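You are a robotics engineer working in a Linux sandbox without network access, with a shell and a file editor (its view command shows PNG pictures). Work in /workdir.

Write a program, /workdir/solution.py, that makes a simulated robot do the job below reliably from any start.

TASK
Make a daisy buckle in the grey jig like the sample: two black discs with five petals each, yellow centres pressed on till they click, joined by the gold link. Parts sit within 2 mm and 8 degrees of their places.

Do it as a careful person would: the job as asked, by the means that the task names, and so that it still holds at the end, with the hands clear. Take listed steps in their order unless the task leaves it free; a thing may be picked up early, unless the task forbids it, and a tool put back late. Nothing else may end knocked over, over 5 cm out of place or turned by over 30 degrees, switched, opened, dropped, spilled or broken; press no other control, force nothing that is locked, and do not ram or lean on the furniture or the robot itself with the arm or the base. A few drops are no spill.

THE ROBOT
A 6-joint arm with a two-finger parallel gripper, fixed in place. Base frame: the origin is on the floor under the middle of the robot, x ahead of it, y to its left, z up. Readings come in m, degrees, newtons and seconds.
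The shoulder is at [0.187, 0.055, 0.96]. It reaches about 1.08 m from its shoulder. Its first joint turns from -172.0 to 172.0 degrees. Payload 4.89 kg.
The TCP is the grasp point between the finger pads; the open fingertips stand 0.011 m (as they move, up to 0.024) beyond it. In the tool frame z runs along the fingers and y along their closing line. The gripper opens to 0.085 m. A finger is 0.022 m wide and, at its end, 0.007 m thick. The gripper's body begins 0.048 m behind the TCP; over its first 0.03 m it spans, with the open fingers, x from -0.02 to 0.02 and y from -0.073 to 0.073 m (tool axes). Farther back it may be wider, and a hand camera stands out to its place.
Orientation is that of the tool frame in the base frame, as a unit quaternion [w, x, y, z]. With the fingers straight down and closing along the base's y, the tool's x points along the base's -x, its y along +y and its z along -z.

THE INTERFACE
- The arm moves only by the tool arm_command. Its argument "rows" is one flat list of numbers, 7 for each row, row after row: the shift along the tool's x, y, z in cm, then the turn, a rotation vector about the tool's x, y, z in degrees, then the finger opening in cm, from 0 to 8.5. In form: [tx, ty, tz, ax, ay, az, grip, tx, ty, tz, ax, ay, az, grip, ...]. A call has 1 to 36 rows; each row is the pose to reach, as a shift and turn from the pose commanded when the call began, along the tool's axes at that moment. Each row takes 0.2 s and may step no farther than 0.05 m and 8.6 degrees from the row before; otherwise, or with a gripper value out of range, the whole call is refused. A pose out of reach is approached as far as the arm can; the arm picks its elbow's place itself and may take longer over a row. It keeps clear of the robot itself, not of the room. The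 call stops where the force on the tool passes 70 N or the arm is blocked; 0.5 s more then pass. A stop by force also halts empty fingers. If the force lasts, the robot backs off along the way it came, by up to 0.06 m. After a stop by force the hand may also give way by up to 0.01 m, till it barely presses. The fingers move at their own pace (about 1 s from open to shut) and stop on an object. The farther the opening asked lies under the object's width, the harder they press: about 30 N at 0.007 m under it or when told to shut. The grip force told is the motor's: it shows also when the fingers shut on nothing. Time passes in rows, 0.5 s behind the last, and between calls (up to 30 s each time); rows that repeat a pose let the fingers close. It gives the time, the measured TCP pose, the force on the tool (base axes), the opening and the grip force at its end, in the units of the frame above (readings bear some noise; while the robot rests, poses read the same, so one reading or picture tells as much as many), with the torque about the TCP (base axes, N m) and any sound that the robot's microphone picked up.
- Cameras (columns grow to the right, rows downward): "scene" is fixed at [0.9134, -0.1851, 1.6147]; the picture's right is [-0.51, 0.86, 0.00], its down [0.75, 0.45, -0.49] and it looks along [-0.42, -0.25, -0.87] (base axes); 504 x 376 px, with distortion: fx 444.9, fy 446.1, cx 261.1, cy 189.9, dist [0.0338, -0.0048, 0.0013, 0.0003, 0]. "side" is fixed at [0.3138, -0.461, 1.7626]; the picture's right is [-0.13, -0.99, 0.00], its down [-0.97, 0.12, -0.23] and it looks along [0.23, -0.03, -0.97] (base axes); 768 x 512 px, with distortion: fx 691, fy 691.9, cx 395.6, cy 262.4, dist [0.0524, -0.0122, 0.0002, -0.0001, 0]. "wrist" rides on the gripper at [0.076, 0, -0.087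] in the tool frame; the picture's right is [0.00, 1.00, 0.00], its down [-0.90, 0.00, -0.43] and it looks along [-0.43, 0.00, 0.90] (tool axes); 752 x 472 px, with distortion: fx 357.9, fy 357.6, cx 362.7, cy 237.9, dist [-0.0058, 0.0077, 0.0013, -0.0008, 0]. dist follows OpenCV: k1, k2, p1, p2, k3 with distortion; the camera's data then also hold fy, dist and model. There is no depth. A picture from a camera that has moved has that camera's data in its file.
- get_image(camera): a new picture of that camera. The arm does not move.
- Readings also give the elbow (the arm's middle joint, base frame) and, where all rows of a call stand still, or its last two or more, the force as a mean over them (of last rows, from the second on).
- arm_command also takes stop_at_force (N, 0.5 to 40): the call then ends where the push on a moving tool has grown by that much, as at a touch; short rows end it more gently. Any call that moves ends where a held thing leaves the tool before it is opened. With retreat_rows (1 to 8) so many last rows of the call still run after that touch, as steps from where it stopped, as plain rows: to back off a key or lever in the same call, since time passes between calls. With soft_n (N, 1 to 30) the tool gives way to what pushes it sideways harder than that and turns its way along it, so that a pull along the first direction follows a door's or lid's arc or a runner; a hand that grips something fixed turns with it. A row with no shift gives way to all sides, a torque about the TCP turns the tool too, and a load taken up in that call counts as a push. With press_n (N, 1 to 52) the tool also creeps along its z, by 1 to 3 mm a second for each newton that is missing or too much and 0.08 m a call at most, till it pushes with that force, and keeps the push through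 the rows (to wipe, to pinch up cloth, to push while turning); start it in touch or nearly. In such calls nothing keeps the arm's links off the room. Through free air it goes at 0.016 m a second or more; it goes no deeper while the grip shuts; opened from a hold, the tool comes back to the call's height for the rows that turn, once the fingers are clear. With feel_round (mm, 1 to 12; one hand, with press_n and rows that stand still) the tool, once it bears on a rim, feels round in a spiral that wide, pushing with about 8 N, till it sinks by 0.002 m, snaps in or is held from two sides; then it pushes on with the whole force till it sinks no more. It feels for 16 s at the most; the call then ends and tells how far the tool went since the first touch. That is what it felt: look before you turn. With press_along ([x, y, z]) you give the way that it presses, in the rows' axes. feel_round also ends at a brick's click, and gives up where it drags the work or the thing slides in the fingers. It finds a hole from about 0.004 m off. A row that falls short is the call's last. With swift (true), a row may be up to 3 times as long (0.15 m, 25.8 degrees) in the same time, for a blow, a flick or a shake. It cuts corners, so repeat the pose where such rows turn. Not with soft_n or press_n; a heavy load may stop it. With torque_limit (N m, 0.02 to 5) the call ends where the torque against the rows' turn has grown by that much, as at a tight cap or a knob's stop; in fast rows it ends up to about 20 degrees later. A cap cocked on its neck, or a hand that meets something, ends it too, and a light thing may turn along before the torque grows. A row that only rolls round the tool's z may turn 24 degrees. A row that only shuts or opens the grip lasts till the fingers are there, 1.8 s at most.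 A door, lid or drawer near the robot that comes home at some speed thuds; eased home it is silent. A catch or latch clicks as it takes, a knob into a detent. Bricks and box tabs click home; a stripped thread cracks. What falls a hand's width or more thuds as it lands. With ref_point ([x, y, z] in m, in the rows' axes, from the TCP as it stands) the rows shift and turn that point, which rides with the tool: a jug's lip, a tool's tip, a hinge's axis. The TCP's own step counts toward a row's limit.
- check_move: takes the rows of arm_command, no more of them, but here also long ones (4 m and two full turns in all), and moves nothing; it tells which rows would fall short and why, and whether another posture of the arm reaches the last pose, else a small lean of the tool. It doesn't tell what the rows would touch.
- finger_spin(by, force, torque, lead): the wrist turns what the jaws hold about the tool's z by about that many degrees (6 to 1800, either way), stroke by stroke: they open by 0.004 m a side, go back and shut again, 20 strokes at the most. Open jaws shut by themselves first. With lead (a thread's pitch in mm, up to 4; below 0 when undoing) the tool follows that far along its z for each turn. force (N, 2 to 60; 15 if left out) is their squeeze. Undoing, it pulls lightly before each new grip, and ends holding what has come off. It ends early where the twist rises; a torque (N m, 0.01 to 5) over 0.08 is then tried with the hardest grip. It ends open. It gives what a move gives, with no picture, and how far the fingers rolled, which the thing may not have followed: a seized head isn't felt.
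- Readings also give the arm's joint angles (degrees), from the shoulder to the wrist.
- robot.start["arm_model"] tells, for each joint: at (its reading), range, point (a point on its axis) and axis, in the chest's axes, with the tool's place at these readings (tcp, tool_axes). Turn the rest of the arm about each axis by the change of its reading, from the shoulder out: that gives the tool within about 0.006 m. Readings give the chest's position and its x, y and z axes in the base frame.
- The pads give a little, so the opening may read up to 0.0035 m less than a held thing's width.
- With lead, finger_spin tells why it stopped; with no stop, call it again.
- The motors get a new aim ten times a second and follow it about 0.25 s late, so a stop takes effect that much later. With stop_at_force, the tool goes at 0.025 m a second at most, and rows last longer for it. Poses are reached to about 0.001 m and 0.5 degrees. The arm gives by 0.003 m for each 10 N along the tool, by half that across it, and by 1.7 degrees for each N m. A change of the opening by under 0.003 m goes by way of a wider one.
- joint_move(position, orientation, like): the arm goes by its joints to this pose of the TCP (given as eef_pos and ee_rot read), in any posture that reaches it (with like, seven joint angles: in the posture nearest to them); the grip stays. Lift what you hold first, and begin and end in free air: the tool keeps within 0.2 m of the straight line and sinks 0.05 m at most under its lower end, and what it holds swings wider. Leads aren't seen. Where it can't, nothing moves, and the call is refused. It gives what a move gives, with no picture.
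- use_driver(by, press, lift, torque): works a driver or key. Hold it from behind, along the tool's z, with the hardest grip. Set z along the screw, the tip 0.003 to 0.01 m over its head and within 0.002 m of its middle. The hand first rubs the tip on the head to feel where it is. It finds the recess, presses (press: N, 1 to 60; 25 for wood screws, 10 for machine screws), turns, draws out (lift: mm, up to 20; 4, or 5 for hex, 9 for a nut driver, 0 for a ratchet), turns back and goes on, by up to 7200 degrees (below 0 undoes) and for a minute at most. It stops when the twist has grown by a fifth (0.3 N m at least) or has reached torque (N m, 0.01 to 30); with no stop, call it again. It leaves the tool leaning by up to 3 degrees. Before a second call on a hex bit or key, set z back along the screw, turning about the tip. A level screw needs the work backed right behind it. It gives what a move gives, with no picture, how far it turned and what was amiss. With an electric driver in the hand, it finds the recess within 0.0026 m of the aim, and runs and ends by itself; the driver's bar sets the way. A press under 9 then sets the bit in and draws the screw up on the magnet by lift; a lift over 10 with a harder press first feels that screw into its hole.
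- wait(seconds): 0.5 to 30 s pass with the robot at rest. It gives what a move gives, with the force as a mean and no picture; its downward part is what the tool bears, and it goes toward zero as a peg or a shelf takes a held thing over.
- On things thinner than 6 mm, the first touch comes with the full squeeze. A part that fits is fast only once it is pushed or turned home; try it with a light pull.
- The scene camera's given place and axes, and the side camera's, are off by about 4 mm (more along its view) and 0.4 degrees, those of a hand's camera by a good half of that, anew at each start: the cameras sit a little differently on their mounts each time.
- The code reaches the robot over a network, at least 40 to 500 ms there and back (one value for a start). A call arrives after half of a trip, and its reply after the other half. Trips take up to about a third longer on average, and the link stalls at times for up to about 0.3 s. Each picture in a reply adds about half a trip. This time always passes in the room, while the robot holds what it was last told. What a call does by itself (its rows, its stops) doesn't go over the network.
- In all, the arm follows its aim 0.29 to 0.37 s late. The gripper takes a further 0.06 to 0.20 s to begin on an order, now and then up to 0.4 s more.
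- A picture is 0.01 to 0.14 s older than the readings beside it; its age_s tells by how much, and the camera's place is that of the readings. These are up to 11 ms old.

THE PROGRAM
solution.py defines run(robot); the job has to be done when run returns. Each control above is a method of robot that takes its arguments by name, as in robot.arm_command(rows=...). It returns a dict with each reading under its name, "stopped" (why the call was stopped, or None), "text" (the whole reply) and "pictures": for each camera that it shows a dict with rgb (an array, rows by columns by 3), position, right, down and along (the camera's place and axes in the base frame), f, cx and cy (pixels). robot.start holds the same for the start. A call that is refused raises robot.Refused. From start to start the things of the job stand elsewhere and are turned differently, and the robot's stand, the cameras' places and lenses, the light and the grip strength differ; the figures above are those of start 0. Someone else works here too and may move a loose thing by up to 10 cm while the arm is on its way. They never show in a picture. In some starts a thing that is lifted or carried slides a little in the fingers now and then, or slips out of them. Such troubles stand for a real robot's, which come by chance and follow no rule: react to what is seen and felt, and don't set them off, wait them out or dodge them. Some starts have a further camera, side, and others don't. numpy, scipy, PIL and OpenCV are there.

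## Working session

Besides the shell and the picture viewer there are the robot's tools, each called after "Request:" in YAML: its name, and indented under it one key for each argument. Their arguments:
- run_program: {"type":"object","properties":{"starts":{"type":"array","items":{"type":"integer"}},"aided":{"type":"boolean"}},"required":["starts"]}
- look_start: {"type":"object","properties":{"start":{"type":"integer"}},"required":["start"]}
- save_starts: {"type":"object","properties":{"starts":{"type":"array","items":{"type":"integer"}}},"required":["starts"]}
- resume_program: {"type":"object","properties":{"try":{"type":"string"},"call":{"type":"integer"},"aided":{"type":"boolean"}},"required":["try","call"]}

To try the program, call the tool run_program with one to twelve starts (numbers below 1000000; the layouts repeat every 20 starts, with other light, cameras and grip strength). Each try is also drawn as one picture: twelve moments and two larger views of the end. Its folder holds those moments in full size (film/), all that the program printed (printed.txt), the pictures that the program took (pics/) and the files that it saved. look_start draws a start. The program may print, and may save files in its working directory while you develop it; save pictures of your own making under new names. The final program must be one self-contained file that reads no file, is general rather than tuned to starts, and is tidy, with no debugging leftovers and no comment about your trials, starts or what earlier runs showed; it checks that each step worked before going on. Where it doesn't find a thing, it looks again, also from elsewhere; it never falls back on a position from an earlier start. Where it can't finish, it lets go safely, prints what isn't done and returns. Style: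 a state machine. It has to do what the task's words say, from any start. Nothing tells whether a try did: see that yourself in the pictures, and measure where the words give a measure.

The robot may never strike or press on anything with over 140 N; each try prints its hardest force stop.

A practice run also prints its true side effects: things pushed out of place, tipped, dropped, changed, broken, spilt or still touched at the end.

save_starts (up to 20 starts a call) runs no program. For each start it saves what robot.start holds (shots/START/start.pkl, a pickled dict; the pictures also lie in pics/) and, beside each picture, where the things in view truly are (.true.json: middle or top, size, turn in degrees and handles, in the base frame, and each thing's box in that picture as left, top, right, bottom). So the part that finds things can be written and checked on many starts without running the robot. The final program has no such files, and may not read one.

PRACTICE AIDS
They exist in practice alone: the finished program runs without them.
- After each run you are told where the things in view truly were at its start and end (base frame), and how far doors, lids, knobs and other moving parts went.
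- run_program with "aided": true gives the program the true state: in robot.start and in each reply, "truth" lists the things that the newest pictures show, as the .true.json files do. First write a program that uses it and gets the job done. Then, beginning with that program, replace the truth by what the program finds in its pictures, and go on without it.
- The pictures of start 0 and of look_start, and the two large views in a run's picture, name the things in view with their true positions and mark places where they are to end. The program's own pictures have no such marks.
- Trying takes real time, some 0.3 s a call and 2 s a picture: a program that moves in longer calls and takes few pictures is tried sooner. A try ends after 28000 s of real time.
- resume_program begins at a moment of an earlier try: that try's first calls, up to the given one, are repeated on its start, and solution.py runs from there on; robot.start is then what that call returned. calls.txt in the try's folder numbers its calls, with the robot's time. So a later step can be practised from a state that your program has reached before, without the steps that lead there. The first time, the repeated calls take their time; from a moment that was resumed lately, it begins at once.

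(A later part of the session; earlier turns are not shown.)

```bash
cd /workdir; grep -v "seats" runs/017_start40/printed.txt | cut -c1-210 | head -150
```

```text
[0] STATE find_jig
[0] rough [ 639. -458.  750.] 1.00
[0] STATE measure_jig
[0] travel at 125
[1] travel at 125
[2] travel at 125
[3] travel at 125
[4] travel at 125
[5] travel at 125
[6] travel at 125
[7] travel at 125
[8] travel at 125
[9] travel at 125
[10] travel at 125
[11] travel at 125
[12] travel at 125
[13] jig [ 635.33 -460.04  750.  ] 89.91 0.88 [-0.95  0.65  1.2  -0.22  0.03  0.2 ] 13
[13] tile [ 559.22 -215.65  750.  ] 98.67 0.79
[13] loose [('c', 0.83, 73, 196), ('c', 0.82, -7, 111), ('p', 0.81, -82, 82), ('d', 0.8, -101, -120), ('p', 0.78, 62, 277), ('p', 0.76, -156, 60), ('p', 0.73, -87, 316), ('d', 0.72, 0, -155), ('p', 0.72, 61, 23
[14] inspect disc upright 0.96 [-101.58 -122.37    4.  ] yaw -16 mark 0.0
[14] plan seat lean 0 cost 0.00 w 57.99 67.99 yaw -151.87 to [ 635.26 -503.04  781.8 ] -46.09
[14] travel at 65
[15] pre seen 1.00 d 0.25 shows True disc upright 0.84 [-101.81 -122.27    4.  ] yaw -15 mark 0.0
[15] grip 57.20 want 57.99 err [0.05 0.11 0.3 ] [-0.9 -0.4 -0.6]
[16] hand seen 0.83 d [ 0.14 -0.08 -0.  ] yaw -0.5 w 57.2 disc upright 0.75 [ -0.33 -43.31  26.5 ] yaw 89 mark 0.0
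[16] feel disc [0 0] from [ 0.35 -0.89  4.1 ] to [ 0.25 -0.89  2.7 ] True []
[16] feel disc [0.8 0. ] from [0.85 0.21 4.9 ] to [0.55 0.01 0.  ] True []
[17] stray petal upright 0.44 [ 35.97 -35.29  16.  ] yaw -100 mark -1.0
[17] stray petal upright 0.37 [35.93 34.76 16.  ] yaw 100 mark -0.9
[18] inspect petal side 0.40 [ 36.49 -45.2   16.04] yaw 91 mark 0.0
[19] inspect petal side 0.38 [36.78 23.38 16.04] yaw -90 mark 0.0
[20] inspect disc upright 0.17 [  12.6  -155.01    4.  ] yaw -112 mark 0.0
[21] inspect disc upright 0.19 [ 94.84 109.1    4.  ] yaw -75 mark 0.0
[21] STATE survey
[28] loose [('c', 0.83, 73, 196), ('c', 0.82, -7, 111), ('p', 0.8, -82, 83), ('p', 0.79, 61, 278), ('p', 0.77, -157, 61), ('d', 0.76, -82, -198), ('p', 0.75, 60, 230), ('p', 0.73, -50, 193), ('p', 0.68, -81, 26
[29] travel at 65
[30] inspect disc upright 0.97 [ -80.76 -197.23    4.  ] yaw -85 mark 0.0
[30] plan seat lean 0 cost 0.04 w 57.99 67.99 yaw 50.70 to [ 635.39 -417.04  781.8 ] 45.91
[30] travel at 65
[31] pre seen 1.00 d 0.26 shows True disc upright 0.84 [ -80.69 -196.98    4.  ] yaw -86 mark 0.0
[31] grip 57.20 want 57.99 err [ 0.03 -0.23  0.1 ] [0.3 0.6 0.9]
[32] hand seen 0.81 d [-0.28 -0.27 -0.  ] yaw -0.3 w 57.2 disc upright 0.81 [ 0.51 42.98 26.3 ] yaw -91 mark 0.0
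[32] feel disc [0 0] from [-0.06 -0.05  4.4 ] to [0.04 0.15 0.4 ] True []
[33] stray petal upright 0.48 [35.94 35.16 16.  ] yaw 100 mark -1.0
[33] stray petal upright 0.41 [ 35.96 -34.72  16.  ] yaw -100 mark -1.0
[33] stray petal upright 0.36 [32.4  76.56 16.  ] yaw -20 mark -1.0
[34] inspect petal side 0.50 [36.91 41.22 16.04] yaw 90 mark 0.0
[36] again petal leaning 0.28 [37.8  46.16 15.9 ] yaw -97 mark 0.0
[36] again petal leaning 0.28 [37.8  46.16 15.9 ] yaw -97 mark 0.0
[36] again petal leaning 0.28 [37.8  46.16 15.9 ] yaw -97 mark 0.0
[37] inspect petal side 0.41 [ 36.43 -44.54  16.04] yaw 91 mark 0.0
[38] inspect petal side 0.51 [36.83 74.94 16.04] yaw 90 mark 0.0
[40] again petal leaning 0.23 [36.92 75.21 15.9 ] yaw 109 mark 0.0
[40] again petal leaning 0.23 [36.92 75.21 15.9 ] yaw 109 mark 0.0
[40] again petal leaning 0.23 [36.92 75.21 15.9 ] yaw 109 mark 0.0
[40] travel at 65
[41] inspect petal upright 0.87 [-81.2   81.55   5.  ] yaw 39 mark 1.0
[41] plan seat lean 0 cost 0.00 w 11.68 21.68 yaw 39.31 to [ 659.16 -409.62  791.7 ] 18.11
[41] travel at 65
[42] pre seen 1.00 d 0.32 shows True petal upright 0.62 [-81.05  81.83   5.  ] yaw 43 mark 1.0
[42] grip 12.10 want 11.68 err [-0.03 -0.06 -0.4 ] [-0.5  0.7 -0.4]
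[43] hand seen 0.56 d [-0.19 -0.25  0.  ] yaw 2.1 w 12.1 petal upright 0.93 [17.41 47.97 32.52] yaw 20 mark 1.0
[43] feel petal [0 0] from [ 0.25 -0.02  4.02] to [ 0.57 -0.01  1.82] True []
[43] feel petal [0.8 0. ] from [ 0.35 -0.05  3.62] to [ 0.32 -0.14  0.02] False []
[44] stray petal upright 0.40 [ 34.9  -35.27  16.  ] yaw 120 mark -1.0
[45] inspect petal flipped 0.53 [ 23.93 -37.75  21.2 ] yaw 119 mark 0.0
[45] travel at 125
[46] inspect petal upright 0.93 [ 60.44 277.79   5.  ] yaw 151 mark 1.0
[46] plan seat lean 0 cost 0.81 w 11.68 21.68 yaw -29.34 to [ 612.12 -409.04  791.7 ] -17.38
[46] travel at 65
[47] pre seen 1.00 d 0.23 shows True petal upright 0.77 [ 60.39 277.56   5.  ] yaw 151 mark 1.0
[47] grip 12.00 want 11.68 err [ 0.17 -0.32  0.1 ] [ 0.3 -0.2  0.6]
[48] hand seen 0.56 d [-0.1   0.05 -0.  ] yaw 0.9 w 12.0 petal upright 0.92 [-16.13  48.48  33.6 ] yaw 164 mark 1.0
[48] feel petal [0 0] from [-0.07  0.19  4.6 ] to [-0.22  0.35  1.8 ] True []
[48] feel petal [0.8 0. ] from [-0.08 -0.76  3.9 ] to [-0.05 -0.54  1.8 ] True []
[48] feel petal [-0.8  0. ] from [-1.37 -0.33  3.8 ] to [-1.12 -0.14  2.  ] True []
[48] feel petal [0.  0.8] from [-0.12  0.69  4.2 ] to [-0.06  0.82  2.3 ] True []
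[48] feel petal [-0.  -0.8] from [-0.3  -0.41  4.1 ] to [-0.3  -0.73  1.6 ] True []
[48] feel petal [0.9 0.9] from [1.02 1.04 4.2 ] to [0.96 1.24 2.6 ] True []
[48] feel petal [-0.9 -0.9] from [-1.31 -0.52  4.5 ] to [-0.93 -0.08  1.7 ] True []
[48] feel petal [-0.9  0.9] from [-0.69  0.83  3.9 ] to [-0.75  0.7  -0.2 ] True []
[49] stray petal upright 0.42 [ 35.46 -39.58  16.  ] yaw -100 mark -1.0
[50] inspect petal flipped 0.53 [ 24.14 -38.29  21.2 ] yaw 119 mark 0.0
[51] inspect petal upright 0.97 [-155.35   60.36    5.  ] yaw -37 mark 1.0
[51] plan seat lean 0 cost 0.00 w 11.68 21.68 yaw -37.31 to [ 658.95 -509.79  791.7 ] -17.42
[51] travel at 65
[52] pre seen 1.00 d 0.39 shows True petal upright 0.65 [-155.21   60.      5.  ] yaw -39 mark 1.0
[52] grip 12.10 want 11.68 err [ 0.06  0.13 -0.1 ] [-0.3 -0.2  0.1]
[53] hand seen 0.54 d [ 0.16 -0.    0.  ] yaw -0.3 w 12.1 petal upright 0.94 [ 16.64 -47.57  33.19] yaw -18 mark 1.0
[53] feel petal [0 0] from [ 0.25 -0.35  4.69] to [ 0.54  0.06 -0.01] True []
[54] travel at 65
[55] inspect petal upright 0.94 [ 58.85 230.16   5.  ] yaw 91 mark 1.0
[55] plan seat lean -7 cost 2.21 w 11.68 21.68 yaw 90.57 to [ 647.97 -484.82  792.86] 54.59
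[55] travel at 65
[56] pre seen 1.00 d 0.67 shows True petal upright 0.58 [ 58.84 230.83   5.  ] yaw 89 mark 1.0
[56] grip 12.20 want 11.68 err [ 0.57 -0.2   0.24] [ 0.9 -0.1 -0.2]
[57] hand seen 0.56 d [-0.34 -0.42  0.04] yaw -1.7 w 12.2 petal upright 0.91 [ 10.56 -28.35  33.51] yaw 53 mark 1.0
[57] feel petal [0 0] from [ 0.18 -0.05  4.51] to [ 0.47 -0.46 -0.09] True []
[57] travel at 65
[58] stray petal upright 0.43 [ 35.8  -38.47  16.  ] yaw -100 mark -1.0
[59] inspect petal side 0.48 [ 36.5  -38.52  16.04] yaw 91 mark 0.0
[61] again petal leaning 0.25 [ 36.59 -42.47  15.9 ] yaw -111 mark 0.0
[61] again petal leaning 0.25 [ 36.59 -42.47  15.9 ] yaw -111 mark 0.0
[61] again petal leaning 0.25 [ 36.59 -42.47  15.9 ] yaw -111 mark 0.0
[61] travel at 65
[62] inspect petal upright 0.94 [-50.06 191.9   11.  ] yaw 90 mark 1.0
[62] plan seat lean 0 cost 0.00 w 11.68 21.68 yaw 89.89 to [ 635.75 -392.18  791.7 ] 90.14
[62] travel at 65
[63] pre seen 1.00 d 0.03 shows True petal upright 0.65 [-50.03 191.92  11.  ] yaw 91 mark 1.0
[63] grip 12.00 want 11.68 err [0.01 0.14 0.2 ] [-0.3  0.   0.3]
[64] hand seen 0.54 d [-0.46 -0.3   0.  ] yaw -0.5 w 12.0 petal upright 0.95 [ 0.68 60.52 33.18] yaw 89 mark 1.0
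[64] feel petal [0 0] from [0.05 0.85 4.7 ] to [-0.05  0.65 -0.3 ] True []
[65] stray petal upright 0.41 [ 35.84 -36.6   16.  ] yaw 120 mark -1.0
[66] inspect petal side 0.42 [ 36.26 -42.6   16.04] yaw 91 mark 0.0
[67] inspect petal upright 0.95 [-80.53 267.94  11.  ] yaw 9 mark 1.0
[67] plan seat lean 0 cost 0.00 w 11.68 21.68 yaw 9.48 to [ 650.2  -436.62  791.7 ] -53.73
[67] travel at 65
[68] pre seen 1.00 d 0.46 shows True petal upright 0.52 [-80.73 267.53  11.  ] yaw 9 mark 1.0
[68] grip 12.10 want 11.68 err [ 0.1  -0.84 -0.1 ] [-0.1  0.3 -0.7]
[69] hand seen 0.54 d [-0.21  0.05 -0.  ] yaw -1.2 w 12.1 petal upright 0.93 [10.85 28.75 33.9 ] yaw -55 mark 1.0
[69] feel petal [0 0] from [-0.5  -0.81  4.6 ] to [-0.3  -0.71 -0.3 ] True []
[71] inspect petal upright 0.96 [-86.72 315.48  11.  ] yaw 13 mark 1.0
[71] plan seat lean 0 cost 0.00 w 11.68 21.68 yaw 13.30 to [ 635.58 -526.99  791.7 ] -89.43
[71] travel at 65
[72] pre seen 1.00 d 0.37 shows True petal upright 0.61 [-86.51 315.17  11.  ] yaw 15 mark 1.0
[72] grip 11.90 want 11.68 err [-0.41  0.53  0.1 ] [ 0.  -0.1  0.1]
[73] hand seen 0.54 d [-0.21 -0.25 -0.  ] yaw 0.8 w 11.9 petal upright 0.93 [  0.01 -59.25  32.7 ] yaw -89 mark 0.5
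[73] feel petal [0 0] from [-0.01  0.18  4.6 ] to [-0.11  0.08 -0.2 ] False []
[74] stray petal upright 0.39 [ 35.84 -40.    16.  ] yaw -100 mark -1.0
[75] inspect petal flipped 0.32 [ 36.56 -45.95  15.9 ] yaw 108 mark 0.0
[76] inspect petal upright 0.93 [-117.48  287.59   11.  ] yaw 140 mark 1.0
[76] plan seat lean 0 cost 0.80 w 11.68 21.68 yaw -40.08 to [ 610.71 -510.37  791.7 ] 17.30
[76] travel at 65
[77] pre seen 1.00 d 0.12 shows True petal upright 0.65 [-117.47  287.48   11.  ] yaw 138 mark 1.0
[77] grip 12.00 want 11.68 err [-0.01 -0.18 -0.4 ] [ 0.2 -0.2  0. ]
[78] hand seen 0.54 d [-0.32 -0.19  0.  ] yaw 0.0 w 12.0 petal upright 0.93 [-16.92 -48.32  33.5 ] yaw -163 mark 1.0
[78] feel petal [0 0] from [-0.12 -0.13  4.4 ] to [-0.13  0.18  2.2 ] True []
[78] feel petal [0.8 0. ] from [ 0.61 -0.47  4.  ] to [ 0.26 -0.25  2.4 ] True []
[78] feel petal [-0.8  0. ] from [-0.88 -0.53  4.4 ] to [-1.04 -0.37 -0.2 ] True []
[79] stray petal upright 0.41 [ 35.85 -40.    16.  ] yaw -100 mark -1.0
[80] inspect petal side 0.39 [ 36.43 -45.29  16.04] yaw 90 mark 0.0
[81] inspect petal upright 0.92 [-130.41  165.17   11.  ] yaw 32 mark 1.0
[81] plan seat lean 0 cost 0.00 w 11.68 21.68 yaw 32.29 to [ 620.58 -436.26  791.7 ] -127.62
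[81] travel at 65
[82] pre seen 1.00 d 0.33 shows True petal upright 0.57 [-130.27  165.47   11.  ] yaw 30 mark 1.0
[82] grip 12.10 want 11.68 err [0.34 0.26 0.1 ] [ 1.  -0.4  0.6]
[83] hand seen 0.54 d [0.02 0.06 0.  ] yaw 0.5 w 12.1 petal upright 0.94 [-10.28  29.38  33.41] yaw -127 mark 1.0
[83] feel petal [0 0] from [ 0.5  -0.46  4.11] to [ 0.36 -0.44  1.81] True []
[83] feel petal [0.8 0. ] from [ 0.66 -0.34  3.91] to [ 0.38 -0.4  -0.27] False []
[84] stray petal upright 0.41 [ 35.83 -39.07  16.  ] yaw -100 mark -1.0
```

View /workdir/runs/017_start40/film.png

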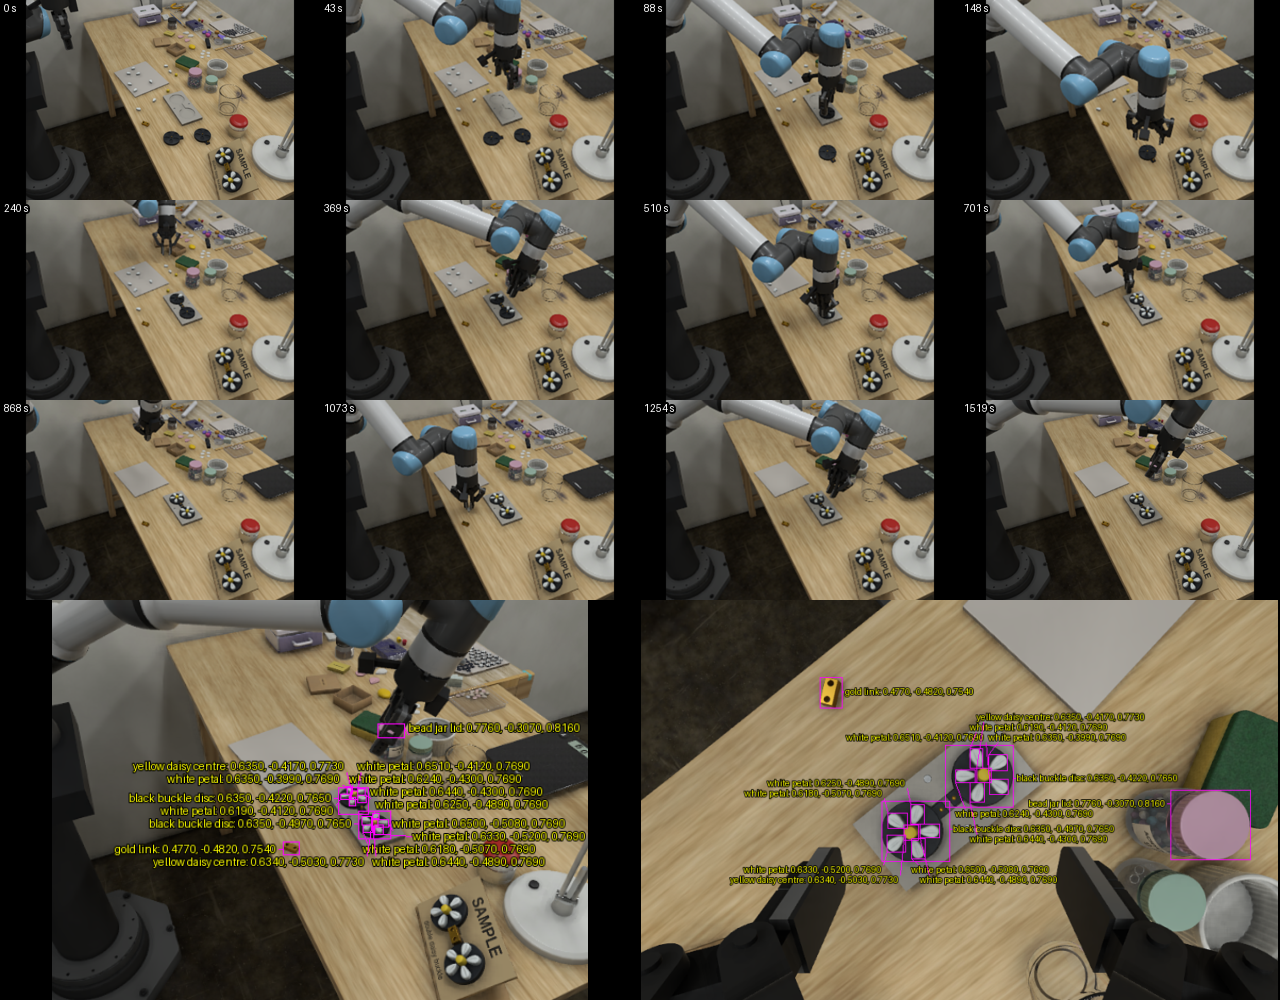

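```bash
cd /workdir && wc -l src/*.py && cat build.sh && cat src/p1_base.py
```

```text
  234 src/p1_base.py
  226 src/p2_view.py
  247 src/p3_parts.py
  304 src/p4_place.py
  382 src/p5_job.py
 1393 total
#!/bin/bash
cd /workdir
if [ "$1" = final ]; then cat src/p*.py | grep -v '# DBG$' > solution.py; else cat src/p*.py dev/hook.py > solution.py; fi
python3 -m py_compile solution.py && wc -l solution.py
"""Assemble the daisy buckle in the grey jig.

Lengths are millimetres and angles are degrees, in the robot's base frame.
The state machine is the class Job at the end of the file.
"""
from dataclasses import dataclass

import cv2
import numpy as np
from scipy.spatial.transform import Rotation

# ---------------------------------------------------------------- geometry

TABLE = 750.0
UP = np.array([0.0, 0.0, 1.0])


def rot(axis, angle):
    return turn(np.eye(3)["xyz".index(axis)] * angle)


def turn(vector):
    """Rotation matrix of a rotation vector."""
    return cv2.Rodrigues(np.radians(np.asarray(vector, float)))[0]


def angle_between(a, b):
    """Angle of the rotation that takes orientation a to orientation b."""
    return float(np.degrees(np.arccos(np.clip((np.trace(a.T @ b) - 1) / 2, -1, 1))))


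def heading(angle):
    return np.array([np.cos(np.radians(angle)), np.sin(np.radians(angle)), 0.0])


def bearing(vector):
    return float(np.degrees(np.arctan2(vector[1], vector[0])))


def wrap(angle):
    return (angle + 180.0) % 360.0 - 180.0


def at_height(point, z):
    return np.array([point[0], point[1], z])


def spacing(a, b):
    """Horizontal distance."""
    return float(np.hypot(a[0] - b[0], a[1] - b[1]))


@dataclass
class Pose:
    p: np.ndarray
    R: np.ndarray

    @staticmethod
    def level(point, yaw):
        return Pose(np.array(point, float), rot("z", yaw))

    def __call__(self, points):
        return np.asarray(points, float) @ self.R.T + self.p

    def __matmul__(self, other):
        return Pose(self(other.p), self.R @ other.R)

    def inverse(self):
        return Pose(-self.R.T @ self.p, self.R.T)

    def shifted(self, shift):
        return Pose(self.p + shift, self.R)

    @property
    def yaw(self):
        return bearing(self.R[:, 0])

    @property
    def tilt(self):
        return float(np.degrees(np.arccos(np.clip(self.R[2, 2], -1, 1))))


def hand_down(yaw, lean=0.0):
    """Tool orientation with the fingers down and the camera facing along yaw.

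    A positive lean tips the wrist ahead along yaw and swings the camera up over the fingers."""
    return rot("z", yaw) @ np.diag([-1.0, 1.0, -1.0]) @ rot("y", lean)


# ---------------------------------------------------------------- the arm

CAMERA_AT = np.array([75.65, 0.0, -87.0])
CAMERA_ALONG = np.array([-0.43, 0.0, 0.9029])
PAD = 11.0           # half a finger's width


def finger_reach(opening):
    """How far the fingertips stand beyond the TCP."""
    return float(np.interp(opening, [0, 20, 30, 45, 58, 70, 85],
                           [24.0, 24.0, 23.6, 21.7, 19.6, 16.1, 10.9]))


def fingertips(opening):
    """Points on the ends of the fingers, in the tool's frame."""
    return np.array([(x, side * (opening / 2 + y), finger_reach(opening))
                     for x in np.linspace(-PAD, PAD, 5) for y in (0, 3.5, 7) for side in (-1, 1)])


def hand_points(opening):
    """Points on the outside of the fingers, the gripper and the camera, in the tool's frame."""
    inner, tip = opening / 2, finger_reach(opening)
    levels = [(PAD, inner + 13, tip - 11), (PAD, inner + 19, tip - 34), (19, inner + 29, tip - 40),
              (19, min(inner + 43, 73), -36), (20, min(inner + 52, 73), -48), (20, 68, -75)]
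    fingers = [(a * x, b * y, z) for x, y, z in levels for a in (-1, 1) for b in (-1, -0.7, 0.7, 1)]
    body = [48 * heading(angle) + z * UP for angle in range(0, 360, 45) for z in (-78, -130, -180)]
    camera = [CAMERA_AT + (x, y, z) for x, z in ((-20, 0), (20, 12), (25, -20)) for y in (-35, 0, 35)]
    return np.vstack([fingertips(opening), fingers, body, camera])


class Kinematics:
    """Tells which tool poses the arm can take in its present posture."""

    def __init__(self, start):
        model = start["arm_model"]
        chest = Pose(1000 * np.array(start["chest position"]), np.array(start["chest axes"]).T)
        self.used = [i for i, axis in enumerate(model["axis"]) if np.linalg.norm(axis) > 0.5]
        self.zero = np.array(model["at"])[self.used]
        self.limits = np.array(model["range"])[self.used] + [3.0, -3.0]
        self.points = chest(1000 * np.array(model["point"])[self.used])
        axes = np.array(model["axis"])[self.used] @ chest.R.T
        self.axes = axes / np.linalg.norm(axes, axis=1)[:, None]
        self.tool = chest @ Pose(1000 * np.array(model["tcp"]), np.array(model["tool_axes"]).T)

    def forward(self, joints):
        """The tool's pose, its Jacobian and the places of the joints."""
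        link = Pose(np.zeros(3), np.eye(3))
        points, axes = [], []
        for point, axis, angle in zip(self.points, self.axes, joints - self.zero):
            points.append(link(point))
            axes.append(link.R @ axis)
            R = turn(axis * angle)
            link = link @ Pose(point - R @ point, R)
        tool = link @ self.tool
        axes = np.array(axes)
        return tool, np.vstack([np.cross(axes, tool.p - points).T, 300 * axes.T]), np.array(points)

    def solve(self, goal):
        """Joint angles for the pose, or None where it is out of comfortable reach."""
        joints = self.zero.copy()
        joints[0] += wrap(bearing(goal.p - self.points[0]) - bearing(self.tool.p - self.points[0]))
        for _ in range(40):
            tool, jacobian, places = self.forward(joints)
            error = np.r_[goal.p - tool.p, 300 * Rotation.from_matrix(goal.R @ tool.R.T).as_rotvec()]
            if np.linalg.norm(error) < 0.1:
                joints[5] = wrap(joints[5])
                inside = np.all((joints > self.limits[:, 0]) & (joints < self.limits[:, 1]))
                bent = joints[2] > 12 and 15 < joints[4] < 165
                return joints if inside and bent and places[:5, 2].min() > TABLE + 85 else None
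            step = np.degrees(np.linalg.solve(jacobian.T @ jacobian + 10 * np.eye(6), jacobian.T @ error))
            joints = joints + step * min(1.0, 25 / np.abs(step).max())
        return None


class Arm:
    """The robot's controls, with the latest readings."""

    def __init__(self, robot):
        self.robot = robot
        self.kinematics = Kinematics(robot.start)
        self.sounds = []
        self.note(robot.start)
        self.aim = self.pose
        self.opening = min(self.width, 85.0)

    def note(self, reply):
        w, x, y, z = reply["ee_rot"]
        self.pose = Pose(1000 * np.array(reply["eef_pos"]), Rotation.from_quat([x, y, z, w]).as_matrix())
        self.width = 1000 * reply["gripper_width"]
        self.force = np.array(reply["force"])
        self.stopped = reply["stopped"]
        if reply.get("heard"):
            self.sounds.append(str(reply["heard"]))

    def reaches(self, *poses):
        return all(self.kinematics.solve(pose) is not None for pose in poses)

    def move(self, goal):
        """Go to the pose by the joints, which is the arm's most exact way of moving."""
        joints = self.kinematics.solve(goal)
        if joints is None:
            raise Setback("a pose is out of reach")
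        like = np.zeros(7)
        like[self.kinematics.used] = joints
        x, y, z, w = Rotation.from_matrix(goal.R).as_quat().tolist()
        self.note(self.robot.joint_move(position=(goal.p / 1000).tolist(), orientation=[w, x, y, z],
                                        like=like.tolist()))
        self.aim = self.pose if self.stopped else goal
        if self.stopped:
            raise Setback("a move was " + self.stopped)

    def settle(self, goal, within=0.25):
        """Go to the pose and correct what the readings show amiss at the fingertips."""
        tips = finger_reach(0) * UP
        self.move(goal)
        for _ in range(3):
            error = at_height(goal(tips) - self.pose(tips), 0)
            if np.linalg.norm(error) < within:
                break
            self.move(self.aim.shifted(error))

    def shift(self, shift, step=10.0, **options):
        """Move in a straight line by the shift."""
        count = int(np.clip(np.ceil(np.linalg.norm(shift) / step), 1, 36))
        local = self.aim.R.T @ shift / 10
        rows = [[*(local * k / count), 0, 0, 0, self.opening / 10] for k in range(1, count + 1)]
        self.note(self.robot.arm_command(rows=np.ravel(rows).tolist(), **options))
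        self.aim = Pose(self.pose.p, self.aim.R) if self.stopped else self.aim.shifted(shift)

    def lower(self, depth, force=3.0):
        """Sink gently by the depth at most; tells whether something stopped the tool."""
        self.shift(-depth * UP, 1.0, stop_at_force=force, soft_n=10)
        return bool(self.stopped)

    def grip(self, opening):
        if abs(opening - self.opening) > 0.1:
            self.opening = opening
            self.note(self.robot.arm_command(rows=[0, 0, 0, 0, 0, 0, opening / 10]))

    def picture(self, camera="wrist"):
        return self.robot.get_image(camera=camera)["pictures"][camera]


class Setback(Exception):
    """A step did not work; the job looks again and goes on from what it finds."""
```

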